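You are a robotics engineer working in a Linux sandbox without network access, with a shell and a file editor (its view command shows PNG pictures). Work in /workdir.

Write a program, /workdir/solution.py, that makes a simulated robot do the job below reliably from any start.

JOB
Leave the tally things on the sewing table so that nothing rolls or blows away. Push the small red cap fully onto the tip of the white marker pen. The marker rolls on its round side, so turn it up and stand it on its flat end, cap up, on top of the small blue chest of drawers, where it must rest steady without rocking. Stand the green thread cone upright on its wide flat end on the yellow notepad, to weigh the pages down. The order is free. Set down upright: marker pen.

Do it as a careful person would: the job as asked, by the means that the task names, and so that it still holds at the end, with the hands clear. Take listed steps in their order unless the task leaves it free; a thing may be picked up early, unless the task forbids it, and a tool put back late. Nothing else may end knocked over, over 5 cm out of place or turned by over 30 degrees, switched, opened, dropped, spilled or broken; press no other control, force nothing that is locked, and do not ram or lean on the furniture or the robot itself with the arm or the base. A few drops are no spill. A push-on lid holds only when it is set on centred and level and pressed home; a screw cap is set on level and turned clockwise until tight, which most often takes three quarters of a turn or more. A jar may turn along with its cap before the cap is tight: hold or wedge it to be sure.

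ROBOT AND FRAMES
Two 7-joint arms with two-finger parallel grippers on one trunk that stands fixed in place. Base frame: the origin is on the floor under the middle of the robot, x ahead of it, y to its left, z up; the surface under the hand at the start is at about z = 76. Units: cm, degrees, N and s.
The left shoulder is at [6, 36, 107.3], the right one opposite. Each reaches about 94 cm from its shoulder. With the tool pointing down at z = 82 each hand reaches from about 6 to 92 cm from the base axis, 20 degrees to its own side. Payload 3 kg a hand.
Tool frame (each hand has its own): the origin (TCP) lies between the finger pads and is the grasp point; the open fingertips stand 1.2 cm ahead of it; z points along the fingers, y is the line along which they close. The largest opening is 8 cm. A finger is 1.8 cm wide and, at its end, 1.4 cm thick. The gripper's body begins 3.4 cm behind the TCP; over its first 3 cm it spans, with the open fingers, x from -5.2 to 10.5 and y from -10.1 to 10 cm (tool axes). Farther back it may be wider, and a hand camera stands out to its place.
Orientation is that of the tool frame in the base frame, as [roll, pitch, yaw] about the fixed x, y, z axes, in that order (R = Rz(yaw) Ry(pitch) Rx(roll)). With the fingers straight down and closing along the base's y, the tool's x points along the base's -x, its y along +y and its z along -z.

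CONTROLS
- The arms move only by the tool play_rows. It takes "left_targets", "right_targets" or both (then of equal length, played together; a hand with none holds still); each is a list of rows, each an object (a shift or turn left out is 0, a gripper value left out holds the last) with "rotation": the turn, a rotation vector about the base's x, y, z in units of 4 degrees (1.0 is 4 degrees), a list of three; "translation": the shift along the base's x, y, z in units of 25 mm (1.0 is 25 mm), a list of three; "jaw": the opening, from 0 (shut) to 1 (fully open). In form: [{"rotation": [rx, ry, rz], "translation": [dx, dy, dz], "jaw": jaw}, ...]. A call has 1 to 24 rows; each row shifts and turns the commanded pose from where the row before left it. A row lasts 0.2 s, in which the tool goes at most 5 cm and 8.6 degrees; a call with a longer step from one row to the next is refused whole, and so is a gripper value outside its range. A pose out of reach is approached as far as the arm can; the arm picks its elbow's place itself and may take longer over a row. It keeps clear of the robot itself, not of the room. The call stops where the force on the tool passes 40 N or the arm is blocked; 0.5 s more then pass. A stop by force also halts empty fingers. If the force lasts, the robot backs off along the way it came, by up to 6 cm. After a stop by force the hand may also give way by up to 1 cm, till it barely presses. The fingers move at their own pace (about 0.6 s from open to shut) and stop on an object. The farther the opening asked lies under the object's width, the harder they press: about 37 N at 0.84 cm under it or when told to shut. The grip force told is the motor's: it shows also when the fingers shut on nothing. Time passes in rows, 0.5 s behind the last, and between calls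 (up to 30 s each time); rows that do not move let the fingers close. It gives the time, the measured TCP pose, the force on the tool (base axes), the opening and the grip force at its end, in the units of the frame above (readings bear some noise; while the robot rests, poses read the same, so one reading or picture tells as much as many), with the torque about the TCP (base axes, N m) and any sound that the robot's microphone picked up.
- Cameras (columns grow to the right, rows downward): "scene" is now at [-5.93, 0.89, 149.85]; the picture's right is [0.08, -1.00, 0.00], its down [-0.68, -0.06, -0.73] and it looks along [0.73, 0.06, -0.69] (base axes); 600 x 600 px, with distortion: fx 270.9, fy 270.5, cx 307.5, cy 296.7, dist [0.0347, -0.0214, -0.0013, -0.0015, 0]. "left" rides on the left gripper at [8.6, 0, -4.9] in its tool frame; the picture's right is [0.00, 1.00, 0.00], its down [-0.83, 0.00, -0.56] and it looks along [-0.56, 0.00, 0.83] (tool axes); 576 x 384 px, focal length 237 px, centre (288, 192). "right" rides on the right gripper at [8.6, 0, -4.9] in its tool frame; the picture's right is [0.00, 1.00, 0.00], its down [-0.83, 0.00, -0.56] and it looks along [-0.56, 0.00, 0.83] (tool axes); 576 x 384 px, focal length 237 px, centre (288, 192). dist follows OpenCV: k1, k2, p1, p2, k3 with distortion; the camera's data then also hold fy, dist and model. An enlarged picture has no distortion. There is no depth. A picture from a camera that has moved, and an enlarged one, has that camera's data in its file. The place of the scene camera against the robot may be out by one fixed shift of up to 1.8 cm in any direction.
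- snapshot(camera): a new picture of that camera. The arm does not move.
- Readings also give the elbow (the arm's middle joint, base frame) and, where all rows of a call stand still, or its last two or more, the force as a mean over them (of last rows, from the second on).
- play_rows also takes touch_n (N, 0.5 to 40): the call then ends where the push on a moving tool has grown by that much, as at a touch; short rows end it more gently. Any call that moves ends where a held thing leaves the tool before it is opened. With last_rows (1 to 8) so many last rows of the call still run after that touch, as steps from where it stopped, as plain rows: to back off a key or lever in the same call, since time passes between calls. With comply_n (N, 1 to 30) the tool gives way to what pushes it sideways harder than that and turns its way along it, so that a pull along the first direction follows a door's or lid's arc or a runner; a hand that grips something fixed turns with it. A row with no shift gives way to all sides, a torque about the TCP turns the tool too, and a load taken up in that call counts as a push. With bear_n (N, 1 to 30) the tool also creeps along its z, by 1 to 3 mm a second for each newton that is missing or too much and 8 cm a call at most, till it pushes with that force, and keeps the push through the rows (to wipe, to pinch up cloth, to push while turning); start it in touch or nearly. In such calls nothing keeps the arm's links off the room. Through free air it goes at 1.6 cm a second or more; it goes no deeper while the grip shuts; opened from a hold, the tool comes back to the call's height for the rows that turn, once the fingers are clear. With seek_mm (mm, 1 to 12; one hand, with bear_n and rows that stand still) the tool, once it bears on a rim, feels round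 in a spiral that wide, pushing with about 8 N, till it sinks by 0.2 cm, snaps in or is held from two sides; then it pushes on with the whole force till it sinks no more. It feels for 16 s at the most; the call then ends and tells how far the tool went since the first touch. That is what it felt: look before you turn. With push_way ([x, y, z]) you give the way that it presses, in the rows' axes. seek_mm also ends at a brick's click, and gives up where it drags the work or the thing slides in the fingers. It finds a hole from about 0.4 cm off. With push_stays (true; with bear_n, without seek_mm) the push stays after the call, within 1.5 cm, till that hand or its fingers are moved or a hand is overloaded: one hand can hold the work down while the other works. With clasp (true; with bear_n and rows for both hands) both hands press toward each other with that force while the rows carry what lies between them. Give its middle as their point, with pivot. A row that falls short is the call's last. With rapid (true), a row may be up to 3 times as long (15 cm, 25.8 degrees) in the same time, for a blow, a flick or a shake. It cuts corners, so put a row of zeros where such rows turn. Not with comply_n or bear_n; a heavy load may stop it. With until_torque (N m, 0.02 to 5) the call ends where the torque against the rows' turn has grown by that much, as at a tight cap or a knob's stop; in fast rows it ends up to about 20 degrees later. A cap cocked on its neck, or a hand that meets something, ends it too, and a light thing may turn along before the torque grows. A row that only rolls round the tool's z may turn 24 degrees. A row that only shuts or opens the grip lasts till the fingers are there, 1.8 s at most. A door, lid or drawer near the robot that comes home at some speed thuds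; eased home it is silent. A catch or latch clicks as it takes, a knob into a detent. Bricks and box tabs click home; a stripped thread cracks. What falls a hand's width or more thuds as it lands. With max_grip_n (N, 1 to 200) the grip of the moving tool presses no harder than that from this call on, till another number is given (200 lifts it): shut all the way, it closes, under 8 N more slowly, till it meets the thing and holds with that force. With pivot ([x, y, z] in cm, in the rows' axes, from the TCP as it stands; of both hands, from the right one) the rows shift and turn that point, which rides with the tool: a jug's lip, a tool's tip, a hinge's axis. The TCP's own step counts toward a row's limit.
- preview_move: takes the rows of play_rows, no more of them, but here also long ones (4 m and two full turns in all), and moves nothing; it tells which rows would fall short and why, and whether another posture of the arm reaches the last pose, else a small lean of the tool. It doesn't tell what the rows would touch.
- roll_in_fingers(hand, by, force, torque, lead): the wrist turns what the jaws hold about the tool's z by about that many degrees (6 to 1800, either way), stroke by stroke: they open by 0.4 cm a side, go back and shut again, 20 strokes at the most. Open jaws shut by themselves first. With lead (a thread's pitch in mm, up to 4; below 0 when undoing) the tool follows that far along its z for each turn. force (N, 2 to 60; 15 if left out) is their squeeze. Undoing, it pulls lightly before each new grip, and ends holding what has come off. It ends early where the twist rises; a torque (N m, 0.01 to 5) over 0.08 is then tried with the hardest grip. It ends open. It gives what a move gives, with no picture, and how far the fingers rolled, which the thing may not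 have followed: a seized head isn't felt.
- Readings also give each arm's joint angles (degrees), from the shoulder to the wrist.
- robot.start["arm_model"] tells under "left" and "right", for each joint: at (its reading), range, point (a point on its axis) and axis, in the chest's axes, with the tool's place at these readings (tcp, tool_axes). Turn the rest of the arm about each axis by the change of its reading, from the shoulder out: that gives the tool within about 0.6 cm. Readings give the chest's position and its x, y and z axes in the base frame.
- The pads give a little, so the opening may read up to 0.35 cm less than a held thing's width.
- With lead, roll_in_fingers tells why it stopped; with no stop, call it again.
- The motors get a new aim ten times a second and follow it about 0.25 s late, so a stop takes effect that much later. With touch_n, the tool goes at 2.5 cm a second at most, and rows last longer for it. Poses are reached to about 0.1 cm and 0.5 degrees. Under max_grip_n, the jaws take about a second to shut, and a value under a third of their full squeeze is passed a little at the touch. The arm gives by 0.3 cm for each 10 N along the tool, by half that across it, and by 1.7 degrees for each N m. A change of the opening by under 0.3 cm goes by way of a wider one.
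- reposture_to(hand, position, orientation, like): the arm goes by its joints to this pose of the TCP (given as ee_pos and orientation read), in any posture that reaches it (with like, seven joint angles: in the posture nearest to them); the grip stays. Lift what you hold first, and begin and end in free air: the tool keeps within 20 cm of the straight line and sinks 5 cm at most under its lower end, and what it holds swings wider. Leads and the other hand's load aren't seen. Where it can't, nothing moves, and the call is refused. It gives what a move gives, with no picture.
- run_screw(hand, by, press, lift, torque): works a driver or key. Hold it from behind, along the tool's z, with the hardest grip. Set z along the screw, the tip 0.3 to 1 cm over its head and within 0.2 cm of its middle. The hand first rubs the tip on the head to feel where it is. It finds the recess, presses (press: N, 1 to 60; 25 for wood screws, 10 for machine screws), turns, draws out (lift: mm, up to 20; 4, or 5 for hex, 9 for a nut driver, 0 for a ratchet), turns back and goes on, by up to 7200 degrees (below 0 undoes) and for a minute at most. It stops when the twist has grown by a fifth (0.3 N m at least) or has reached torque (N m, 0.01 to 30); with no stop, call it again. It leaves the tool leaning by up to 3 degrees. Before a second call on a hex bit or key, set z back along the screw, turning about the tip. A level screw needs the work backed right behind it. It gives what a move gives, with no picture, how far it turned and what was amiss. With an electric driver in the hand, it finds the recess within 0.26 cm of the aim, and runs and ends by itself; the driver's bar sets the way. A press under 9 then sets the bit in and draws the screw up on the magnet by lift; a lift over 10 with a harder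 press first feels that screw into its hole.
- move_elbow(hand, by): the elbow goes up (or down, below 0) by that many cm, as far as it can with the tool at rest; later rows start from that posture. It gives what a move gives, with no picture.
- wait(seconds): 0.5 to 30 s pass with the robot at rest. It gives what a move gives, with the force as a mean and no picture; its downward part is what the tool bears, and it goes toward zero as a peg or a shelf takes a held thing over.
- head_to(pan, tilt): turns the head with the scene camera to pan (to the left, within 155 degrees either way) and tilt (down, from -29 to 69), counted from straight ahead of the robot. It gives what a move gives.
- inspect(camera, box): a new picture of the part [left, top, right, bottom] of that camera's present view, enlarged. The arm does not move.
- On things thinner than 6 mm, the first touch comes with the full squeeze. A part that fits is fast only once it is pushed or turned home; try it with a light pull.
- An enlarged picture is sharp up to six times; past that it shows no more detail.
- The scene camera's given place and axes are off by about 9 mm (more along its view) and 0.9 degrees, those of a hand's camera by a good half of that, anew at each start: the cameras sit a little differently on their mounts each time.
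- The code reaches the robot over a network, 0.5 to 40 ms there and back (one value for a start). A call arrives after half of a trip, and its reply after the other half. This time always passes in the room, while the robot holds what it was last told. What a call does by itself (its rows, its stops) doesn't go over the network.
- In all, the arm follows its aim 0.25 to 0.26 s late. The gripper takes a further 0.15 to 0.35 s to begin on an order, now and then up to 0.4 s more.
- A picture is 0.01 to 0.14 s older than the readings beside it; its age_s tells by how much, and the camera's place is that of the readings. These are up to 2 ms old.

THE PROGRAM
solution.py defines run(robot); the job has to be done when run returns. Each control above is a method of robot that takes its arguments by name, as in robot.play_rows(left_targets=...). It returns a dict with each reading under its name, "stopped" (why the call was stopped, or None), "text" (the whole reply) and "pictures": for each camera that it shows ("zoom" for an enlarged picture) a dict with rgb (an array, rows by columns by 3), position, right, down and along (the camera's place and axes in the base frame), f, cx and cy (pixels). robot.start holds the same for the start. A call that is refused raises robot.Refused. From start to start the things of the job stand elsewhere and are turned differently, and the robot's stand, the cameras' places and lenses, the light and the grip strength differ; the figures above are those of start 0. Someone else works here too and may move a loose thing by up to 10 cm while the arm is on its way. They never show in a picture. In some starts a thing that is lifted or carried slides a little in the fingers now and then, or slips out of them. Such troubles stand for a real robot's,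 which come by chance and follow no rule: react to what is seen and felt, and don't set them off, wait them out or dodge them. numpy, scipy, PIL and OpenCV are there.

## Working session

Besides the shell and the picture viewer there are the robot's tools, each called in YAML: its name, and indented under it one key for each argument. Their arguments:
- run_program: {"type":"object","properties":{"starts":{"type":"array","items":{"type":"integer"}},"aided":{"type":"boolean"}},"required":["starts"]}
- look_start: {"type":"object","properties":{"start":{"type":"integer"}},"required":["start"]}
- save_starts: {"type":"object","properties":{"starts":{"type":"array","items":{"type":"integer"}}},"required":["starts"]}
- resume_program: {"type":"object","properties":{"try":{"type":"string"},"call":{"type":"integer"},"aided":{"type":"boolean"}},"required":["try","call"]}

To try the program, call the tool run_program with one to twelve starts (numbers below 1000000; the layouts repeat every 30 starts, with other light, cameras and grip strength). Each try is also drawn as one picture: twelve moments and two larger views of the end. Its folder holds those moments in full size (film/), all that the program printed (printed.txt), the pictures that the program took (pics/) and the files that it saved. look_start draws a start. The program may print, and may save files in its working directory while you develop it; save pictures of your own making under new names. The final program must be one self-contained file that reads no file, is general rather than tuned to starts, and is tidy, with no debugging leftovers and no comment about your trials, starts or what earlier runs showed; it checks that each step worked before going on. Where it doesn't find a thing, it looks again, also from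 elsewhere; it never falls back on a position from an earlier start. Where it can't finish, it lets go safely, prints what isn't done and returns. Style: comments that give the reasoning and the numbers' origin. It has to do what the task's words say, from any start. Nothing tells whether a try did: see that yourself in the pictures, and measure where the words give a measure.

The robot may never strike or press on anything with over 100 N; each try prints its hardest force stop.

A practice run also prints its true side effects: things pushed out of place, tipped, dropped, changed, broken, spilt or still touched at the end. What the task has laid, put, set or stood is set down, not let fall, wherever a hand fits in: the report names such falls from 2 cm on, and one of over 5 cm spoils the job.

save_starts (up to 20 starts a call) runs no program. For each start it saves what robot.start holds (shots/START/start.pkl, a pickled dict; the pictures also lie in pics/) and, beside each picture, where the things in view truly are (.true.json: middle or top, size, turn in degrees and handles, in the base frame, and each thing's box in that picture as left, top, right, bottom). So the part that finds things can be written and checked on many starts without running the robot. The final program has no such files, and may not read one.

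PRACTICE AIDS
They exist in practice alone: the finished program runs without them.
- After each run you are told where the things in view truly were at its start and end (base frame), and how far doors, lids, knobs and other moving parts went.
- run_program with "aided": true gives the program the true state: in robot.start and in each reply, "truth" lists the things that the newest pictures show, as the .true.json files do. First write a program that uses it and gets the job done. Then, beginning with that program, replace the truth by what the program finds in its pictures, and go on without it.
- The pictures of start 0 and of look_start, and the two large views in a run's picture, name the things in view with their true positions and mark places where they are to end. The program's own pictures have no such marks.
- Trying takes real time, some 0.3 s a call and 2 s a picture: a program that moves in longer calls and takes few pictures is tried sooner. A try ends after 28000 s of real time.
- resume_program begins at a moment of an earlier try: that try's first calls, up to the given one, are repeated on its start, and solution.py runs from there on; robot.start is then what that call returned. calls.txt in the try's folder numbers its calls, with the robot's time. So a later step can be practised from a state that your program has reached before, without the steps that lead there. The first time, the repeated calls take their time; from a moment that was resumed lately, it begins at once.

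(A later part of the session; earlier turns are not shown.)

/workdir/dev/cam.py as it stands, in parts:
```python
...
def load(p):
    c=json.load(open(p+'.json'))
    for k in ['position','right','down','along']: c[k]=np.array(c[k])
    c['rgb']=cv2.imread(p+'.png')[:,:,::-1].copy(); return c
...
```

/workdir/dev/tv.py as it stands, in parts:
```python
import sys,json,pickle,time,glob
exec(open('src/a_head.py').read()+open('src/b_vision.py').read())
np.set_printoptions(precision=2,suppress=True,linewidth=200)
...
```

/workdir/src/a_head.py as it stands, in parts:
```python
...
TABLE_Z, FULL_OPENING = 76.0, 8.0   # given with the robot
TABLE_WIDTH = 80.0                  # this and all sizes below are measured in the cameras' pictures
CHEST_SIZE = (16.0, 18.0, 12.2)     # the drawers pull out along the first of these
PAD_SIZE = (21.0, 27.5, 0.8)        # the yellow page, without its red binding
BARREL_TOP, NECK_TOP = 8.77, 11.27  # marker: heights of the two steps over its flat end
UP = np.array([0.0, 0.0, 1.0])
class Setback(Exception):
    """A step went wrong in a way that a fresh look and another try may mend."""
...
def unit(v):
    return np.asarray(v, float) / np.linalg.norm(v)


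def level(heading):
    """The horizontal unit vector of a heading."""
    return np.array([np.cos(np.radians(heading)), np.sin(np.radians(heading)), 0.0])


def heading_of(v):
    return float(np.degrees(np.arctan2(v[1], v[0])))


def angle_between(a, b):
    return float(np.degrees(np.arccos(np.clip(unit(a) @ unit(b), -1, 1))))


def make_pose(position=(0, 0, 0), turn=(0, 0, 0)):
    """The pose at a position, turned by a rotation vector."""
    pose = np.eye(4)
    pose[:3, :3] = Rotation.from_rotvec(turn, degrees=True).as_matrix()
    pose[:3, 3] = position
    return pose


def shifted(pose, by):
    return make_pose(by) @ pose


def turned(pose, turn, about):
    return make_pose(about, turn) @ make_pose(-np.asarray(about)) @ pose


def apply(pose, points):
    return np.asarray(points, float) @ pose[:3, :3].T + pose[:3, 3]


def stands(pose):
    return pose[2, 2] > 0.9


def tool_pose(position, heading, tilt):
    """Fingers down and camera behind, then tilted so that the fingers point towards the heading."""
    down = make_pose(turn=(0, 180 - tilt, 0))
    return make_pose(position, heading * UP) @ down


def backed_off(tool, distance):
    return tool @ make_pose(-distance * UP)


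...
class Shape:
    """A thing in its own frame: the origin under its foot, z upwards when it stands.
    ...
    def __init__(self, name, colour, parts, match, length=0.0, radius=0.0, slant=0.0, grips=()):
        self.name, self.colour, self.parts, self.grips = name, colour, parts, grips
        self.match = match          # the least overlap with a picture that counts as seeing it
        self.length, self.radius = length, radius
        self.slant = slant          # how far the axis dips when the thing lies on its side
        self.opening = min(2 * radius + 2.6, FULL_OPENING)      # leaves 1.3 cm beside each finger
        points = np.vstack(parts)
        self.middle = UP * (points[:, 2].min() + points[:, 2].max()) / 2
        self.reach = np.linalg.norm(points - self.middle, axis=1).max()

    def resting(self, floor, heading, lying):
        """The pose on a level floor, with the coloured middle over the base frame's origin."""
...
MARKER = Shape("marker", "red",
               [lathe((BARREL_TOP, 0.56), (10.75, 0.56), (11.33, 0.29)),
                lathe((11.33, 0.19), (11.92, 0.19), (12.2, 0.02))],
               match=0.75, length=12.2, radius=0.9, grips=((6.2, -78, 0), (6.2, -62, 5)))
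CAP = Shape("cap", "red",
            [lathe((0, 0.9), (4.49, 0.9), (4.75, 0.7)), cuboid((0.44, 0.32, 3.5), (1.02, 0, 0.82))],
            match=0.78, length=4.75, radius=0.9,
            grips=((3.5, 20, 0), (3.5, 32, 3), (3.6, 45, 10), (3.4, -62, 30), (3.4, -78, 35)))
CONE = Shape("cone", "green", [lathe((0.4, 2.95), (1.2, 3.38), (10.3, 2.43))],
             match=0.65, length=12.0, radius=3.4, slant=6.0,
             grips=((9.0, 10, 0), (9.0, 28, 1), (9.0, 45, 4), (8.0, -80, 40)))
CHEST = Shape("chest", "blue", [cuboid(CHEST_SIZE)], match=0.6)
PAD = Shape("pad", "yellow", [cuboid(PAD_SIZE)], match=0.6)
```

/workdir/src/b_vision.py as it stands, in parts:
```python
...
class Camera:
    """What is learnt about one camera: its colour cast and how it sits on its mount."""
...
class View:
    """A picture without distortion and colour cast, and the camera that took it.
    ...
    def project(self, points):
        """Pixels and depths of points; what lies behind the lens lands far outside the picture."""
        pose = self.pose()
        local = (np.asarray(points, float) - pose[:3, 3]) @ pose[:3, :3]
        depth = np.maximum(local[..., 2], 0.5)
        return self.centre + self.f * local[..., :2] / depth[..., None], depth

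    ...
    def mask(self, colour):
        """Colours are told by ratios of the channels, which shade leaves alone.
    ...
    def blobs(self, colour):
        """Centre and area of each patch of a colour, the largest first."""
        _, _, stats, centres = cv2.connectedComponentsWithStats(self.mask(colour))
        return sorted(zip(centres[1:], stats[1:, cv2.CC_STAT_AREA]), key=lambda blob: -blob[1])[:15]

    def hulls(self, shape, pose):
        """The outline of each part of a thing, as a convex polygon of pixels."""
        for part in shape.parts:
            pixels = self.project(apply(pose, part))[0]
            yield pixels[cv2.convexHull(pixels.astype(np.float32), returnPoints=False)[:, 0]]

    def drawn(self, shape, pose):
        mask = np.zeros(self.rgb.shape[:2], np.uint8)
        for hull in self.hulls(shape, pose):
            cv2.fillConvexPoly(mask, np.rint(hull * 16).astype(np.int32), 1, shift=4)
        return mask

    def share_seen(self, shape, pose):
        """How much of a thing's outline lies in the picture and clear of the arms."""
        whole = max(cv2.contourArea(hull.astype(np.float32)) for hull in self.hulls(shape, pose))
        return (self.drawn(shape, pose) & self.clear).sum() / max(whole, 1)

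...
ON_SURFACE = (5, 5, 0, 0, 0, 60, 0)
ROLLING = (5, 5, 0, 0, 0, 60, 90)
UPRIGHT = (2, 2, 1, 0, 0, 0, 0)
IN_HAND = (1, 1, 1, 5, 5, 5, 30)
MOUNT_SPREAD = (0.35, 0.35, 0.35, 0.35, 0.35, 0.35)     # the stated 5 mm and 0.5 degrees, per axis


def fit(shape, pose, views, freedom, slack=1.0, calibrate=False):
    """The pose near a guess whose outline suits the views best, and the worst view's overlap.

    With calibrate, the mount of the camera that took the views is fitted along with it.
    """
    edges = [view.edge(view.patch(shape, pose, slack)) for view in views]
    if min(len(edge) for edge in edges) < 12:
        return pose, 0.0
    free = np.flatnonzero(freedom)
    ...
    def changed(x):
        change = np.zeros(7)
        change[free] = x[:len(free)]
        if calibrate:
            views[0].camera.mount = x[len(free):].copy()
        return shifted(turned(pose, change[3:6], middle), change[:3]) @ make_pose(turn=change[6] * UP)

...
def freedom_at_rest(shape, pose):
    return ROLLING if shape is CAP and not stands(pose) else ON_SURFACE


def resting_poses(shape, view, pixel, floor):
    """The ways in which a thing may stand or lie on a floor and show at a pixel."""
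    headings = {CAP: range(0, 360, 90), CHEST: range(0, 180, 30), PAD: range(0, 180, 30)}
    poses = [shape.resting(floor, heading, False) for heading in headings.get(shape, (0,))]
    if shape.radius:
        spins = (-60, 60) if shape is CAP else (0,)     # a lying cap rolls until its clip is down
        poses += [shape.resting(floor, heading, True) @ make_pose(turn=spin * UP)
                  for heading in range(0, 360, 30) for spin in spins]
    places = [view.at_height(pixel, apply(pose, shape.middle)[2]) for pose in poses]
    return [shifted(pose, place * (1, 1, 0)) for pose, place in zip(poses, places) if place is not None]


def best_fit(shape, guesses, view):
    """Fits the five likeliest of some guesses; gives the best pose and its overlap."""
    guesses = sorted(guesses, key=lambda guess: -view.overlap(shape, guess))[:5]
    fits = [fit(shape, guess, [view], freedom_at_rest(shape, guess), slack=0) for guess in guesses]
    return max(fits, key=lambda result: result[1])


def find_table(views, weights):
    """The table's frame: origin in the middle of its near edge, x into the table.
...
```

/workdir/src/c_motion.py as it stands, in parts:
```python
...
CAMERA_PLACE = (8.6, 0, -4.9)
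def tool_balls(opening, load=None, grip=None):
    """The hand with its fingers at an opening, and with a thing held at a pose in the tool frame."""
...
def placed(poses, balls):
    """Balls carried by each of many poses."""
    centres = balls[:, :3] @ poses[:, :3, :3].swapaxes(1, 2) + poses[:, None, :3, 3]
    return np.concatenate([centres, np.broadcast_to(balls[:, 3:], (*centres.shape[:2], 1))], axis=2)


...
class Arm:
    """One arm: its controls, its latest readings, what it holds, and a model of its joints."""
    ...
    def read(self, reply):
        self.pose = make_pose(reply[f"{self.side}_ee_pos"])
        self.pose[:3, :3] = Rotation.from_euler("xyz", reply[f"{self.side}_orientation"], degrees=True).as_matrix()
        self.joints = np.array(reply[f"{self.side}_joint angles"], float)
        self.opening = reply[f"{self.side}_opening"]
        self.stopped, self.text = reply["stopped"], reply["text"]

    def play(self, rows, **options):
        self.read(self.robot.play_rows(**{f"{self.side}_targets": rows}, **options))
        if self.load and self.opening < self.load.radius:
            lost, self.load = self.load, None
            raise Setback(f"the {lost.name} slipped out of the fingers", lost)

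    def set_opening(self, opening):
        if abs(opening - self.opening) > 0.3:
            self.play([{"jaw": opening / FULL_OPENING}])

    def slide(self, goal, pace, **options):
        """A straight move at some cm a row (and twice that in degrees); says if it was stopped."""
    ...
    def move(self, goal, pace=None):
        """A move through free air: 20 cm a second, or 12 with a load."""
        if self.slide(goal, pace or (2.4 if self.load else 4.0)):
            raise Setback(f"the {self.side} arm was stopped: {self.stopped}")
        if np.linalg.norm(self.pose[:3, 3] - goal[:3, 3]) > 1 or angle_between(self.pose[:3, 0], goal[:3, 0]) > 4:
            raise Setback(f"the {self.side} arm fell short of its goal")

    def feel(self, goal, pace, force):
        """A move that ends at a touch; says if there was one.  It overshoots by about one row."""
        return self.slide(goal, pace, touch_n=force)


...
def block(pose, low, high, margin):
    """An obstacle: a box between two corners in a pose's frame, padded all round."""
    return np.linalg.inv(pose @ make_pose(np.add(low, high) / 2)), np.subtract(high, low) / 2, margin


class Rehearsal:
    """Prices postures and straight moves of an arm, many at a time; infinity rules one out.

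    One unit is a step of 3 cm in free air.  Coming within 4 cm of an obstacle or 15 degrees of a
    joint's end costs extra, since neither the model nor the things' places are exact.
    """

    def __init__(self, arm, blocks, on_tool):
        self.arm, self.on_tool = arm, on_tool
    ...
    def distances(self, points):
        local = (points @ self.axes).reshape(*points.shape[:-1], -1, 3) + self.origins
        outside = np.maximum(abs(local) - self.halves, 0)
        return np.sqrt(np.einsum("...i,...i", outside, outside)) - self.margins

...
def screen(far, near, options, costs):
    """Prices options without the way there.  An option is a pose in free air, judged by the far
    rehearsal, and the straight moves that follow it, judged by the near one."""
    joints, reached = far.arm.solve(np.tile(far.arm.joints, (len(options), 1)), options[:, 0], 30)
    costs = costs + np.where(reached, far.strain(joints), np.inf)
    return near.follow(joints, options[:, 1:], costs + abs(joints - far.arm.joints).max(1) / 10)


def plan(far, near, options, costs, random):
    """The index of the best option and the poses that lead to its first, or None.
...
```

```bash
cd /workdir && python3 - <<'E'
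s=open('src/a_head.py').read()
s=s.replace('''(3.6, 45, 10), (3.4, -62, 30), (3.4, -78, 35)))''','''(3.6, 45, 10), (3.0, -58, 200)))
PEN = Shape("capped marker", "red", [part + BARREL_TOP * UP for part in CAP.parts],
            match=0.78, length=BARREL_TOP + CAP.length, radius=0.9, grips=MARKER.grips)''')
s=s.replace("(8.0, -80, 40)","(8.0, -80, 200)")
s=s.replace('''        self.opening = min(2 * radius + 2.6, FULL_OPENING)      # leaves 1.3 cm beside each finger
''','''        self.opening = min(2 * radius + 2.6, FULL_OPENING)      # leaves 1.3 cm beside each finger
''')
open('src/a_head.py','w').write(s)
s=open('src/b_vision.py').read()
s=s.replace('''IN_HAND = (1, 1, 1, 5, 5, 5, 30)
''','''IN_HAND = (1, 0.3, 1, 0.3, 10, 0.3, 30)     # in the tool's axes: flat pads leave it one plane
''').replace("UPRIGHT = (2, 2, 1, 0, 0, 0, 0)\n","")
s=s.replace("def fit(shape, pose, views, freedom, slack=1.0, calibrate=False):","def fit(shape, pose, views, freedom, slack=0.5, axes=np.eye(3), calibrate=False):")
s=s.replace("        return shifted(turned(pose, change[3:6], middle), change[:3]) @ make_pose(turn=change[6] * UP)",
"        moved = shifted(turned(pose, axes @ change[3:6], middle), axes @ change[:3])\n        return moved @ make_pose(turn=change[6] * UP)")
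s=s.replace("return ROLLING if shape is CAP and not stands(pose) else ON_SURFACE","return ROLLING if shape in (CAP, PEN) and not stands(pose) else ON_SURFACE")
s=s.replace('''    headings = {CAP: range(0, 360, 90), CHEST: range(0, 180, 30), PAD: range(0, 180, 30)}
    poses = [shape.resting(floor, heading, False) for heading in headings.get(shape, (0,))]
    if shape.radius:
        spins = (-60, 60) if shape is CAP else (0,)     # a lying cap rolls until its clip is down
''','''    clipped = shape in (CAP, PEN)
    headings = range(0, 360, 90) if clipped else (0,) if shape.radius else range(0, 180, 30)
    poses = [shape.resting(floor, heading, False) for heading in headings]
    if shape.radius:
        spins = (-60, 60) if clipped else (0,)      # a lying cap rolls until its clip is down
''')
open('src/b_vision.py','w').write(s)
s=open('src/c_motion.py').read()
s=s.replace('slipped out of the fingers", lost)','slipped out of the fingers")')
s=s.replace('''class Rehearsal:''','''def rod(start, end, radius):
    turn = Rotation.align_vectors(end - start, UP)[0].as_rotvec(degrees=True)
    return block(make_pose(start, turn), (0, 0, 0), np.linalg.norm(end - start) * UP, radius)


class Rehearsal:''')
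open('src/c_motion.py','w').write(s)
E
cat > src/d_room.py <<'E'


# ---------------------------------------------------------------- what is where

# The table and what is fixed to it, in its frame: two corners of a box, and a padding that
# includes 1.5 cm for the error of that frame.
FIXTURES = (((0, -90, -10), (150, 90, 0), 0.0),             # top, widened over the trolley beside it
            ((15, -4, 0), (15, -4, 53), 2.5),               # thread stand: pole and crossbar,
            ((5, -4, 50), (25, -4, 50), 2.5),
            ((5.5, -6.5, 7), (10.5, -1.5, 7), 3.2),         # the empty disc and its pin,
            ((8, -4, 7), (8, -4, 15), 2.0),
            ((20, -6, 7), (24, -2, 16), 4.0),               # the disc with the red cone
            ((35, 15.5, 16), (38.5, 23.5, 24.5), 1.5),      # handwheel
            ((38, 13, 0), (90, 28, 30), 1.5))               # sewing machine
HANDLES = ((-10.5, -3, 1), (10.5, 3, 8.5), 0.3)     # of the chest; on both sides, to be safe
WORK_AREA = ((0, -40, 0), (60, 40, 12.5), 1.0)      # kept clear of while a thing is unaccounted for
SURVEY_SPOTS = ((12, 22), (12, -22), (32, -22), (30, 20), (10, 0), (50, -20), (30, 35), (45, 0))


class Room:
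    """What is known of the table and the loose things on it, and the ways to learn more."""

    def __init__(self, robot):
        self.robot = robot
        self.arms = [Arm(robot, "left"), Arm(robot, "right")]
        self.random = np.random.default_rng(0)
        pictures = robot.start["pictures"]
        self.cameras = {name: Camera(pictures[name]) for name in ("left", "right", "scene")}
        # The head's camera counts half, as its place is twice as uncertain.
        self.table = find_table([self.view(name, pictures[name]) for name in self.cameras], (1, 1, 0.5))
        self.things = [CHEST, PAD, CONE, CAP, MARKER]   # each is sought before what may be taken for it
        self.poses = {}                                 # of those that are found and not held

    def missing(self):
        held = [arm.load for arm in self.arms]
        return [shape for shape in self.things if shape not in self.poses and shape not in held]

    def middle(self, shape):
        return apply(self.poses[shape], shape.middle)

    def inset(self, point, support):
        """How far a point lies within the edges of the chest's or the pad's top."""
        size = CHEST_SIZE if support is CHEST else PAD_SIZE
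        return (np.array(size) / 2 - abs(apply(np.linalg.inv(self.poses[support]), point)))[:2].min()

    def floor_under(self, shape, pose):
        """The height of what would carry a thing at a pose; None beside the table."""
        point = apply(pose, shape.length / 2 * UP)
        for support, size in ((CHEST, CHEST_SIZE), (PAD, PAD_SIZE)):
            if shape.radius and support in self.poses and self.inset(point, support) > 0:
                return TABLE_Z + size[2]
        x, y, _ = apply(np.linalg.inv(self.table), point)
        return TABLE_Z if -3 < x < 70 and abs(y) < TABLE_WIDTH / 2 + 3 else None

    # ---- moving about

    def blocks(self, arm, touching=None):
        """All that an arm has to keep clear of."""
        blocks = [block(self.table, *fixture) for fixture in FIXTURES + (WORK_AREA,) * bool(self.missing())]
        for shape, pose in self.poses.items():
            if not shape.radius:
                blocks.append(block(pose, shape.parts[0].min(0), shape.parts[0].max(0), 0.3 * (shape is CHEST)))
            elif shape is not touching:
                blocks.append(rod(*apply(pose, np.outer((0.5 * shape.radius, shape.length - 0.7 * shape.radius), UP)),
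                                  shape.radius + 0.3))
        if CHEST in self.poses:
            blocks.append(block(self.poses[CHEST], *HANDLES))
        other = self.arms[arm is self.arms[0]]
        elbow, wrist = other.balls(other.joints[None], tool_balls(0))[0, :2, :3]
        return blocks + [rod(other.shoulder, elbow, 10), rod(elbow, wrist, 13), rod(wrist, other.pose[:3, 3], 12),
                         rod(arm.shoulder, arm.shoulder - 40 * UP, 10)]

    def rehearsals(self, arm, opening, load, grip, touching=None):
        """One for the way there, and one for the last moves, which are meant to touch something."""
        return (Rehearsal(arm, self.blocks(arm), tool_balls(opening, load, grip)),
                Rehearsal(arm, self.blocks(arm, touching), tool_balls(opening)))

    def go(self, arm, options, costs, touching=None):
        """Takes the arm to the first pose of the best option, and gives that option's index."""
        opening = arm.load.opening if arm.load else arm.opening
        found = plan(*self.rehearsals(arm, opening, arm.load, arm.grip, touching), options, costs, self.random)
        if found is None:
            raise Setback(f"the {arm.side} arm finds no free way")
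        for pose in found[1]:
            arm.move(pose)
        return found[0]

    def park(self, arm):
        """Out of the other arm's way and well over the things, with the table in the camera's view."""
        places = np.array(list(itertools.product((32, 24, 40), (40, 30, 52, 64), (110, 104, 118))))
        options = [[tool_pose(place * (1, arm.outwards, 1), 0, 10)] for place in places]
        self.go(arm, np.array(options), np.linalg.norm(places - places[0], axis=1))

    def look(self, arm, point, distance, swing=0, tilt=15):
        """Points the fingers at a point, as near to a wished view as the arm and the room allow."""
        ways = np.array(list(itertools.product(range(-80, 81, 20), range(0, 61, 15), (0, 5, 12))))
        bearing = heading_of(point - arm.shoulder)
        tools = np.array([backed_off(tool_pose(point, bearing + s, t), distance + more) for s, t, more in ways])
        lenses = np.array([apply(tool, CAMERA_PLACE) for tool in tools])
        lines = point + np.linspace(0.3, 1, 15)[:, None] * (lenses[:, None] - point)
        hidden = (Rehearsal(arm, self.blocks(arm), tool_balls(0)).distances(lines) < 0).any(1).sum(1)
        self.go(arm, tools[:, None], abs(ways - (swing, tilt, 0)) @ (0.8, 0.8, 3) + 50 * hidden)

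    def nearest_arm(self, *points):
        return min(self.arms, key=lambda arm: np.linalg.norm(np.array(points) - arm.shoulder, axis=1).max())

    # ---- seeing

    def view(self, name, picture, with_load=True):
        """A picture in which the arms, and mostly what they hold, count as hiding the rest."""
        balls = []
        for arm in self.arms:
            on_tool = tool_balls(arm.opening, arm.load if with_load else None, arm.grip)
            balls += [*placed(arm.pose[None], on_tool)[0], *arm.balls(arm.joints[None], on_tool[:0])[0]]
        return View(picture, self.cameras[name], balls)

    def snapshot(self, name, with_load=True):
        return self.view(name, self.robot.snapshot(camera=name)["pictures"][name], with_load)

    def close_up(self, name, wide, shape, pose, with_load=True):
        """An enlargement, up to the six times that stay sharp, of a thing and 1 cm around it."""
        pixel, depth = wide.project(apply(pose, shape.middle))
        share = max(2 * wide.f * (shape.reach + 1) / depth / wide.size.min(), 1 / 6)
        if share > 0.7:
            return wide
        half = share * wide.size / 2
        centre = np.clip(pixel, half, wide.size - half)
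        box = np.rint([*(centre - half), *(centre + half)]).astype(int).tolist()
        return self.view(name, self.robot.inspect(camera=name, box=box)["pictures"]["zoom"], with_load)

    def sight(self, shape, name, wide):
        """Measures a thing in a camera's present view, where it was or else anywhere.

        Gives the view that showed it, or None.
        """
        known = self.poses.get(shape)
        if known is not None and wide.share_seen(shape, known) > 0.2:
            view = self.close_up(name, wide, shape, known)
            pose, overlap = fit(shape, known, [view], freedom_at_rest(shape, known))
            if overlap > shape.match + 0.08:
                self.poses[shape] = pose
                return view
        others = sum(wide.drawn(other, pose) for other, pose in self.poses.items()
                     if other is not shape and other.colour == shape.colour) + 0 * wide.clear
        best = (shape.match, None, None)
        for pixel, area in wide.blobs(shape.colour):
            u, v = np.rint(pixel).astype(int)
            guesses = [pose for floor in (TABLE_Z, TABLE_Z + PAD_SIZE[2], TABLE_Z + CHEST_SIZE[2])
                       for pose in resting_poses(shape, wide, pixel, floor) if self.floor_under(shape, pose) == floor]
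            guesses = [pose for pose in guesses if 0.3 < area / (wide.drawn(shape, pose).sum() + 1) < 2.5]
            if not guesses or others[v, u] or max(wide.overlap(shape, pose) for pose in guesses) < 0.35:
                continue
            view = self.close_up(name, wide, shape, guesses[0])
            pose, overlap = best_fit(shape, guesses, view)
            if overlap > best[0] and view.share_seen(shape, pose) > 0.6 and self.floor_under(shape, pose):
                best = (overlap, pose, view)
            if best[0] > shape.match + 0.12:
                break
        if best[2]:
            self.poses[shape] = best[1]
        return best[2]

    def search(self, name):
        """Seeks all missing things in a camera's present view."""
        if self.missing():
            wide = self.snapshot(name)
            for shape in self.missing():
                self.sight(shape, name, wide)

    def find_missing(self):
        """Looks with the cameras as they stand, and then from one place after another."""
        for arm in self.arms:
            self.search(arm.side)
        for spot in SURVEY_SPOTS:
            if not self.missing():
                return
            point = apply(self.table, (*spot, 3))
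            arm = self.nearest_arm(point)
            try:
                self.look(arm, point, 28, swing=self.random.choice((-20, 0, 20)))
            except Setback:
                continue
            self.search(arm.side)
        if self.missing():
            near = apply(self.table, (20, 0, 0)) - self.robot.start["pictures"]["scene"]["position"]
            self.robot.head_to(pan=heading_of(near), tilt=angle_between(near, near * (1, 1, 0)))
            self.search("scene")
        if self.missing():
            raise Setback("cannot find the " + " and the ".join(shape.name for shape in self.missing()))

    def expect(self, shape, name, wide):
        view = self.sight(shape, name, wide)
        if view is None:
            del self.poses[shape]
            raise Setback(f"the {shape.name} is not where it was")
        return view

    def examine(self, arm, shape, closer=0, **way):
        """Takes a look at a thing from a distance at which all of it is in the picture."""
        self.look(arm, self.middle(shape), 1.5 * shape.reach + 9 - closer, **way)
        return self.expect(shape, arm.side, self.snapshot(arm.side))

    def calibrate(self, arm, shape):
        """Finds how a hand's camera really sits, from one thing seen from four sides and distances."""
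        camera = self.cameras[arm.side]
        if camera.calibrated:
            return
        views = [self.examine(arm, shape, closer, swing=swing, tilt=tilt)
                 for closer, swing, tilt in ((-3, -40, 15), (0, 0, 45), (-3, 40, 15), (4, 0, 0))]
        pose = self.poses[shape]
        pose, overlap = fit(shape, pose, views, freedom_at_rest(shape, pose), slack=1, calibrate=True)
        if overlap < shape.match:
            camera.mount = np.zeros(6)
            raise Setback(f"the views of the {shape.name} disagree")
        self.poses[shape], camera.calibrated = pose, True

    def unchanged(self, arm, shape):
        """Measures a thing again, and any other that looks out of place; says if all stayed put."""
        before = dict(self.poses)
        wide = self.snapshot(arm.side)
        for other, pose in before.items():
            if other is not shape and wide.share_seen(other, pose) > 0.5 and wide.overlap(other, pose) < 0.4:
                self.sight(other, arm.side, wide)
        self.expect(shape, arm.side, wide)
        return all(np.linalg.norm(apply(pose, other.middle) - self.middle(other)) < 1.5
                   and angle_between(pose[:3, 2], self.poses[other][:3, 2]) < 10 for other, pose in before.items())

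    def measure_load(self, arm):
        """Finds how the held thing sits in the fingers, as it may have slid."""
        shape, pose = arm.load, arm.pose @ arm.grip
        view = self.close_up(arm.side, self.snapshot(arm.side, False), shape, pose, False)
        pose, overlap = fit(shape, pose, [view], IN_HAND, axes=arm.pose[:3, :3])
        if overlap < shape.match:
            raise Setback(f"cannot see how the {shape.name} sits in the fingers")
        arm.grip = np.linalg.inv(arm.pose) @ pose
E
cat > src/e_job.py <<'E'


# ---------------------------------------------------------------- the job

def righted(pose, place):
    """A nearly upright pose made quite upright by the least turn, with its foot at a place."""
    turn = Rotation.align_vectors(UP, pose[:3, 2])[0].as_rotvec(degrees=True)
    return make_pose(place, turn) @ shifted(pose, -pose[:3, 3])


def placings(spots, costs, grip):
    """Options for standing a held thing at some spots, turned any way: hover, set down, withdraw."""
    tools = [make_pose(spot, spin * UP) @ np.linalg.inv(grip) for spot in spots for spin in range(0, 360, 15)]
    options = [[shifted(tool, 4 * UP), tool, backed_off(tool, 8)] for tool in tools]
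    return np.array(options), np.repeat(costs, 24)


class Job:
    """The steps of the job.  Each may be begun again after a setback, from the state it finds."""

    def __init__(self, robot):
        self.robot, self.room = robot, Room(robot)
        self.arm = None     # the one at work

    def use_arm(self, *shapes):
        """Chooses the arm that reaches some things best, and parks the other."""
        room = self.room
        room.find_missing()
        holding = [arm for arm in room.arms if arm.load]
        self.arm = holding[0] if holding else room.nearest_arm(*map(room.middle, shapes))
        room.park(room.arms[self.arm is room.arms[0]])
        return self.arm

    def spots_on(self, support):
        """Places on the chest or the pad, priced by their distance from its middle."""
        size = np.array(CHEST_SIZE if support is CHEST else PAD_SIZE)
        room_to_spare = size[:2] / 2 - 5.5      # keeps even the cone's foot 2 cm from the edges
        offsets = np.array([(*(room_to_spare * share * level(heading)[:2]), size[2])
                            for share, step in ((0, 360), (0.5, 45), (1, 45)) for heading in range(0, 360, step)])
        return apply(self.room.poses[support], offsets), 2 * np.linalg.norm(offsets[:, :2], axis=1)

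    def spots_near(self, point):
        """Places on the bare table, priced by their distance from a point."""
        spots = apply(self.room.table, list(itertools.product(range(6, 31, 6), range(-30, 31, 6), (0,))))
        spots = np.array([spot for spot in spots if min(self.room.inset(spot, PAD), self.room.inset(spot, CHEST)) < -3
                          and max(self.room.inset(spot, PAD), self.room.inset(spot, CHEST)) < -3])
        return spots, np.linalg.norm(spots - point, axis=1)

    def grasps(self, shape, spots, costs):
        """Tool poses in a thing's frame, priced with the best way to bring it to one of the spots."""
        room, pose = self.room, self.room.poses[shape]
        downmost = 0 if stands(pose) else heading_of(-pose[2, :2])
        grasps = []
        for height, tilt, price in shape.grips:
            grip = np.linalg.inv(tool_pose(height * UP, 0, tilt))
            rehearsals = room.rehearsals(self.arm, shape.opening, shape, grip, MARKER)
            price += screen(*rehearsals, *placings(spots, costs, grip)).min()
            for spin in range(0, 360, 15):
                tool = pose @ tool_pose(height * UP, downmost + spin, tilt)
                if abs(tool[2, 1]) < 0.1 and tool[2, 2] < -0.1:
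                    # The fingertips stand up to 1.5 cm under the TCP, and must clear the floor.
                    tool[2, 3] = max(tool[2, 3], (room.floor_under(shape, pose) or TABLE_Z) + 1.55)
                    # A pad that meets the clip at a slant would spin the cap.
                    slant = shape is CAP and 10 < angle_between(abs(tool[:3, 1] @ pose[:3, :3]), (1, 0, 0)) < 55
                    grasps.append((np.linalg.inv(pose) @ tool, price + 10 * slant))
        return grasps

    def pick(self, shape, spots, costs):
        room, arm = self.room, self.arm
        arm.set_opening(shape.opening)
        for _ in range(4):
            grasps = self.grasps(shape, spots, costs)
            tools = [room.poses[shape] @ grasp for grasp, _ in grasps]
            options = [[backed_off(tool, 8), tool, shifted(tool, 4 * UP)] for tool in tools]
            grasp = grasps[room.go(arm, np.array(options), np.array([price for _, price in grasps]), shape)][0]
            if room.unchanged(arm, shape):
                break
        else:
            raise Setback(f"the {shape.name} does not stay put")
        tool = room.poses[shape] @ grasp
        arm.move(backed_off(tool, 7))
        if arm.feel(tool, 0.5, 4) and np.linalg.norm(arm.pose[:3, 3] - tool[:3, 3]) > 0.5:
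            raise Setback(f"the fingers met something on their way to the {shape.name}")
        wide = room.snapshot(arm.side)
        if wide.overlap(shape, room.poses[shape]) < 0.5:
            raise Setback(f"the {shape.name} is not between the fingers")
        arm.set_opening(0)
        if arm.opening < shape.radius:
            arm.set_opening(shape.opening)
            raise Setback(f"the fingers missed the {shape.name}")
        arm.load, arm.grip, arm.taken_at = shape, np.linalg.inv(arm.pose) @ room.poses.pop(shape), arm.pose
        arm.move(shifted(arm.pose, 4 * UP), 1.0)

    def let_go(self):
        """Opens the fingers and draws them back along their own line, past the thing."""
        arm = self.arm
        shape, arm.load = arm.load, None
        self.room.poses[shape] = arm.pose @ arm.grip
        arm.set_opening(shape.opening)
        arm.move(backed_off(arm.pose, 8), 1.0)

    def set_down(self, spots, costs, support=None):
        """Stands the held thing at the best of some spots, lowering it until it touches."""
        room, arm, shape = self.room, self.arm, self.arm.load
        room.measure_load(arm)
        spot = spots[room.go(arm, *placings(spots, costs, arm.grip)) // 24]
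        if support and not room.unchanged(arm, support):
            raise Setback(f"something has moved near the {support.name}")
        for height in (3, 1):
            room.measure_load(arm)
            upright = righted(arm.pose @ arm.grip, spot)
            arm.move(shifted(upright @ np.linalg.inv(arm.grip), height * UP), 1.0)
        touched = arm.feel(shifted(arm.pose, -2.2 * UP), 0.15, 2)
        if not touched or (arm.pose @ arm.grip)[2, 3] > spot[2] + 0.8:
            raise Setback(f"the {shape.name} did not touch down where it should")
        self.let_go()
        room.poses[shape] = righted(room.poses[shape], spot)
        room.expect(shape, arm.side, room.snapshot(arm.side))

    def stands_on(self, shape, support):
        pose = self.room.poses.get(shape)
        return pose is not None and stands(pose) and self.room.inset(pose[:3, 3], support) > shape.radius + 1

    def stand_on(self, shape, support, landmark):
        room, arm = self.room, self.use_arm(shape, support)
        if arm.load not in (None, shape):
            self.put_back()
        room.calibrate(arm, landmark)
        room.examine(arm, support)
        if not arm.load:
            if self.stands_on(shape, support) and room.examine(arm, shape) and self.stands_on(shape, support):
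                return
            self.pick(shape, *self.spots_on(support))
        self.set_down(*self.spots_on(support), support)
        if not self.stands_on(shape, support):
            raise Setback(f"the {shape.name} does not stand on the {support.name}")

    def put_back(self):
        """Sets the held thing down as it was taken, by touch."""
        arm = self.arm
        tools = [shifted(arm.taken_at, height * UP) for height in (4, 0)]
        self.room.go(arm, np.array([tools]), np.zeros(1))
        arm.feel(shifted(arm.taken_at, -0.3 * UP), 0.2, 2)
        self.let_go()

    def hook_cap(self):
        """Works the cap's mouth over the marker's neck; says if it is on.

        The bore is only 0.2 mm wider than the flat-topped neck, finer than the arm can aim.  So
        the cap comes down leaning, draws its low rim against the neck, which centres the two,
        and is then righted step by step while it sinks.
        """
        room, arm = self.room, self.arm
        neck = apply(room.poses[MARKER], NECK_TOP * UP)
        upright = righted(arm.pose @ arm.grip, neck)
        side = unit(np.cross(UP, arm.pose[:3, 1]))      # where the low rim is: towards the camera
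        side *= np.sign(side @ arm.pose[:3, 0])

        def tool(height, lean=0.0, offset=0.0):
            cap = shifted(turned(upright, lean * np.cross(UP, side), neck), height * UP + offset * side)
            return cap @ np.linalg.inv(arm.grip)

        def height():
            return (arm.pose @ arm.grip)[2, 3] - neck[2]

        arm.move(tool(1.4), 1.0)
        if arm.feel(tool(0.35), 0.15, 1.5):     # the nib, 0.9 cm long, should enter untouched
            print("nib", height())
            return False
        arm.move(tool(0.35, 17, 0.2), 1.5)
        arm.feel(tool(-0.3, 17, 0.2), 0.05, 1.5)
        rim = height()
        log = [rim]
        arm.move(tool(rim + 0.08, 17, 0.2), 0.1)
        arm.move(tool(rim + 0.08, 17, -0.22), 0.1)
        arm.feel(tool(rim - 0.4, 17, -0.22), 0.05, 1.5)
        log.append(height())
        for lean, offset in ((11.5, -0.22), (6, -0.17), (0, -0.08)):
            arm.move(tool(height() + 0.03, lean, offset), 1.0)
            arm.feel(tool(height() - 0.3, lean, offset), 0.05, 1.5)
            log.append(height())
        print("hook", np.round(log, 2))
        if height() > -0.45:
            return False
        arm.move(tool(height()), 0.1)
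        arm.feel(tool(-2.8), 0.12, 4)
        print("deep", height())
        return height() < -2.0

    def press_cap(self):
        """Pushes the cap home; it snaps at about 12 N.  Says if it did."""
        for force in (18, 28):
            self.arm.feel(shifted(self.arm.pose, -3.0 * UP), 0.15, force)
            print("press", self.arm.text[-300:])
            if "snap" in self.arm.text:
                return True
        return False

    def put_cap_on(self):
        room, arm = self.room, self.use_arm(MARKER, CHEST)
        if not arm.load:
            room.calibrate(arm, CAP)
            room.examine(arm, CAP)
            if not stands(room.poses[CAP]):
                spots = self.spots_near(room.middle(CAP))
                self.pick(CAP, *spots)
                self.set_down(*spots)
            self.pick(CAP, [apply(room.poses[MARKER], 10 * UP)], np.zeros(1))
        options, costs = placings([apply(room.poses[MARKER], 10 * UP)], np.zeros(1), arm.grip)
        room.go(arm, options, costs, MARKER)
        for _ in range(8):
            if not room.unchanged(arm, MARKER) or not self.stands_on(MARKER, CHEST):
                raise Setback("the marker has moved")
            room.measure_load(arm)
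            above = righted(arm.pose @ arm.grip, apply(room.poses[MARKER], 14 * UP)) @ np.linalg.inv(arm.grip)
            if self.hook_cap() and self.press_cap():
                break
            arm.move(shifted(arm.pose, (above[2, 3] - arm.pose[2, 3]) * UP), 0.5)
            arm.move(above, 1.0)
        else:
            raise Setback("the cap does not go on")
        self.let_go()
        room.poses[PEN] = righted(room.poses.pop(CAP), room.poses.pop(MARKER)[:3, 3])
        room.things = [CHEST, PAD, CONE, PEN]
        room.expect(PEN, arm.side, room.snapshot(arm.side))

    def weigh_down_pad(self):
        self.stand_on(CONE, PAD, CONE)

    def cap_and_stand_marker(self):
        if MARKER in self.room.things:
            self.room.find_missing()
            if not self.stands_on(MARKER, CHEST):
                self.stand_on(MARKER, CHEST, CAP)
            self.put_cap_on()
        if not self.stands_on(PEN, CHEST):
            self.stand_on(PEN, CHEST, PEN)

    def persist(self, step):
        """Tries a step up to ten times; says if it was done."""
        for _ in range(10):
            try:
                step()
                return True
            except Setback as setback:
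                print(f"Setback: {setback}")
                if self.arm:
                    self.arm.slide(shifted(self.arm.pose, 5 * UP), 1.0)
        return False


def run(robot):
    job = Job(robot)
    job.persist(job.weigh_down_pad)
    job.persist(job.cap_and_stand_marker)
    job.room.park(job.arm)
E
cat > dev/build.sh <<'E'
#!/bin/bash
cd /workdir; cat src/[a-e]_*.py > solution.py
[ "$1" != final ] && cat dev/trace.py >> solution.py
python3 -c "import ast;ast.parse(open('solution.py').read())"
E
chmod +x dev/build.sh
cat > dev/trace.py <<'E'


# ---- development tracing
import time as _time
np.set_printoptions(precision=2, suppress=True, linewidth=200)
_state = {"n": 0, "truth": {}, "t": 0}
def _fmt(p): return f"{p[:3,3]} z{p[:3,2]} h{heading_of(p[:3,0]):.0f}"
def _wrap(cls, name, after):
    f = getattr(cls, name)
    def g(self, *a, **k):
        t = _time.time(); r = f(self, *a, **k); after(self, r, _time.time() - t, *a, **k); return r
    setattr(cls, name, g)
def _log(*a): print(f"[{_state['n']} {_state['t']:.0f}s]", *a)
def _sight(s, r, dt, shape, name, wide):
    _log("sight", shape.name, name, None if r is None else f"{_fmt(s.poses[shape])} iou {r.overlap(shape, s.poses[shape]):.2f} seen {r.share_seen(shape, s.poses[shape]):.2f}", f"{dt:.1f}s")
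_wrap(Room, "sight", _sight)
_wrap(Room, "go", lambda s, r, dt, arm, *a, **k: _log("go", arm.side, _fmt(arm.pose), np.round(arm.joints), f"{dt:.1f}s"))
_wrap(Room, "calibrate", lambda s, r, dt, arm, shape: _log("mount", s.cameras[arm.side].mount))
_wrap(Room, "measure_load", lambda s, r, dt, arm: _log("load", _fmt(arm.grip), "tilt", round(angle_between((arm.pose @ arm.grip)[:3, 2], UP), 1), "open", arm.opening))
_wrap(Arm, "feel", lambda s, r, dt, goal, pace, force: (force != 1.5) and _log("feel", r, s.pose[:3, 3], "goal", goal[:3, 3]))
class _Robot:
    def __init__(s, robot): s._r = robot; s.start = robot.start; s.Refused = robot.Refused
    def __getattr__(s, name):
        f = getattr(s._r, name)
        def g(**k):
            r = f(**k); _state["n"] += 1; _state["t"] = r.get("time", _state["t"])
            for l in r.get("text", "").split("\n"):
                if l.startswith("heard"): _log(l)
            if r.get("stopped") and "as much as was asked" not in r["stopped"]: _log("STOP", r["stopped"])
            return r
        return g
_run = run
def run(robot):
    _run(_Robot(robot))
E
dev/build.sh && cat > dev/t4.py <<'E'
import sys,json,pickle,time
exec(open('solution.py').read())
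def truth(s):
    th={}
    for c in ['scene','left','right']:
        for t in json.load(open(f'shots/{s}/pics/000_{c}.true.json'))['things']: th[t['name']]=t
    return th
class Fake:
    Refused=Exception
    def __init__(s,n):
        s.start=pickle.load(open(f'shots/{n}/start.pkl','rb'))
    def snapshot(s,camera): return {'pictures':s.start['pictures']}
    def inspect(s,camera,box):
        p=dict(s.start['pictures'][camera]); h,w=p['rgb'].shape[:2]; l,t,r,b=box; k=w/(r-l)
        p['rgb']=cv2.resize(p['rgb'][t:b,l:r],(w,round((b-t)*k)),interpolation=cv2.INTER_CUBIC); p['f']*=k; p['cx']=(p['cx']-l)*k; p['cy']=(p['cy']-t)*k; p.pop('dist',None)
        return {'pictures':{'zoom':p}}
if __name__=='__main__':
  _log=lambda *a:None
  names={CHEST:'small parts chest',PAD:'tally pad',CONE:'green thread cone',CAP:'marker cap',MARKER:'marker pen'}
  for n in range(30):
    t0=time.time(); room=Room(Fake(n)); th=truth(n)
    for c in ('left','right'): room.search(c)
    out=[]
    for sh,nm in names.items():
        if sh not in room.poses: out.append(f'{sh.name} -'); continue
        p=room.poses[sh]; c=apply(p,UP*sh.length/2); e=np.linalg.norm((c-th[nm]['centre'])[:2])
        out.append(f"{sh.name} {e:.1f}"+(f" {(heading_of(p[:3,0])-th[nm]['yaw']+90)%180-90:.0f}deg" if not sh.radius else ' up' if stands(p) else f' lie{heading_of(p[:3,2]):.0f}'))
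    print(n,apply(np.linalg.inv(room.table),th['marker cap']['centre'])[:2],' | '.join(out),f'{time.time()-t0:.0f}s')
E
python3 dev/t4.py
```

```text
0 [ 6.5 21.3] chest 0.3 -1deg | pad 0.9 -0deg | cone 1.1 up | cap 0.4 up | marker 0.3 lie-146 3s
1 [ 5.5 19.3] chest 5.5 72deg | pad 1.8 0deg | cone 0.6 up | cap 0.7 up | marker 0.5 lie-146 3s
2 [ 6.5 20.3] chest - | pad 1.3 -0deg | cone 0.5 up | cap 0.9 up | marker 1.1 lie-146 3s
3 [ 6.5 20.3] chest 0.7 -0deg | pad 2.3 -0deg | cone 0.4 up | cap 0.6 up | marker 0.6 lie-147 5s
4 [ 5.5 19.3] chest 0.3 -1deg | pad 1.1 0deg | cone 0.4 up | cap 0.3 up | marker 0.1 lie-146 4s
5 [ 6.5 20.3] chest 0.2 -1deg | pad 1.4 -0deg | cone 0.8 up | cap 0.2 up | marker 0.5 lie-146 4s
6 [ 6.5 20.3] chest 1.1 1deg | pad 2.2 0deg | cone 0.3 up | cap 0.7 up | marker 0.7 lie-147 4s
7 [ 5.5 20.3] chest 1.0 0deg | pad 1.3 -1deg | cone 0.2 up | cap 0.7 up | marker 0.8 lie-146 3s
8 [ 5.5 20.3] chest 0.4 0deg | pad 1.4 0deg | cone 0.4 up | cap 0.5 up | marker 0.3 lie-147 4s
9 [ 6.5 20.3] chest 0.6 -0deg | pad 2.8 0deg | cone 1.4 up | cap 0.3 up | marker 0.3 lie-146 5s
10 [ 6.5 20.3] chest 0.4 0deg | pad 1.0 -0deg | cone 0.6 up | cap 0.2 up | marker 0.1 lie-146 3s
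11 [ 6.5 20.3] chest 1.1 6deg | pad 0.7 -0deg | cone 0.7 up | cap 0.5 up | marker 0.0 lie-145 4s
12 [ 7.5 19.3] chest 0.7 0deg | pad 1.4 1deg | cone 1.0 up | cap 0.7 up | marker 0.8 lie-146 5s
13 [ 5.5 19.3] chest 4.9 -1deg | pad 1.3 -0deg | cone 0.2 up | cap 0.8 up | marker 0.7 lie-146 5s
14 [ 5.55 19.32] chest 1.3 7deg | pad - | cone 1.5 up | cap 1.7 lie-38 | marker 0.3 lie-99 4s
15 [ 6.5 19.3] chest 0.3 2deg | pad 1.3 0deg | cone 0.2 up | cap 0.3 up | marker 0.3 lie-146 4s
16 [ 6.5 20.3] chest 4.8 0deg | pad 0.4 -0deg | cone 0.8 up | cap 0.5 up | marker 0.6 lie-145 5s
17 [ 6.5 20.3] chest 0.3 -0deg | pad 1.1 -0deg | cone 0.6 up | cap 0.3 up | marker 0.3 lie-146 3s
18 [ 5.5 20.3] chest 0.3 -2deg | pad 1.5 -0deg | cone 0.4 up | cap 0.2 up | marker 0.5 lie-148 7s
19 [ 6.5 19.3] chest 0.4 -0deg | pad 1.7 -21deg | cone 0.8 up | cap 0.6 up | marker 0.6 lie-146 4s
20 [ 6.5 20.3] chest 0.4 0deg | pad 1.0 0deg | cone 0.0 up | cap 0.3 up | marker 0.3 lie-145 3s
21 [ 6.5 20.3] chest 0.3 0deg | pad 1.0 1deg | cone 0.6 up | cap 0.2 up | marker 0.4 lie-146 3s
22 [ 5.5 21.3] chest 1.3 -4deg | pad 2.6 -0deg | cone 1.0 up | cap 0.9 up | marker 0.5 lie-148 4s
23 [ 6.5 20.3] chest 0.9 -1deg | pad 1.4 -1deg | cone 0.2 up | cap 0.9 up | marker 0.6 lie-146 4s
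24 [ 5.5 19.3] chest 3.7 1deg | pad 0.4 1deg | cone 1.0 up | cap 0.8 up | marker 0.5 lie-145 4s
25 [ 6.5 20.3] chest 0.2 1deg | pad 1.0 -0deg | cone 0.5 up | cap 0.3 up | marker 0.1 lie-146 4s
26 [ 6.5 19.3] chest 0.4 -0deg | pad 1.3 -2deg | cone 0.8 up | cap 0.5 up | marker 0.5 lie-146 4s
27 [ 6.5 19.3] chest 0.5 -2deg | pad 1.3 0deg | cone 0.3 up | cap 0.7 up | marker 0.5 lie-145 4s
28 [ 5.5 20.3] chest 0.7 -0deg | pad 1.1 0deg | cone 0.5 up | cap 0.3 up | marker 0.4 lie-146 4s
29 [ 6.5 19.3] chest 0.5 -0deg | pad 1.2 0deg | cone 1.5 up | cap 0.0 up | marker 0.2 lie-147 3s
```

```bash
cd /workdir && cat > dev/t5.py <<'E'
exec(open('dev/t4.py').read().split("if __name__")[0])
_log=lambda *a:None
ims=[]
for n in (1,2,13,16,24,11):
    room=Room(Fake(n)); th=truth(n)['small parts chest']
    v=room.snapshot('left'); P=make_pose((*th['centre'][:2],76),th['yaw']*UP)
    c=v.project(apply(P,CHEST.middle))[0]
    im=np.clip(v.rgb*1.5,0,255).astype(np.uint8); m=im.copy(); m[v.mask('blue')>0]=(0,200,255); m[v.clear==0]//=2
    for h in v.hulls(CHEST,P): cv2.polylines(m,[np.rint(h).astype(np.int32)],True,(255,0,0),1)
    ims.append(np.vstack([cv2.resize(cv2.getRectSubPix(x,(230,230),tuple(c.tolist())),(300,300)) for x in (im,m)]))
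cv2.imwrite('pics/m.png',np.hstack(ims)[:,:,::-1])
E
python3 dev/t5.py
```

```text
(no output)
```

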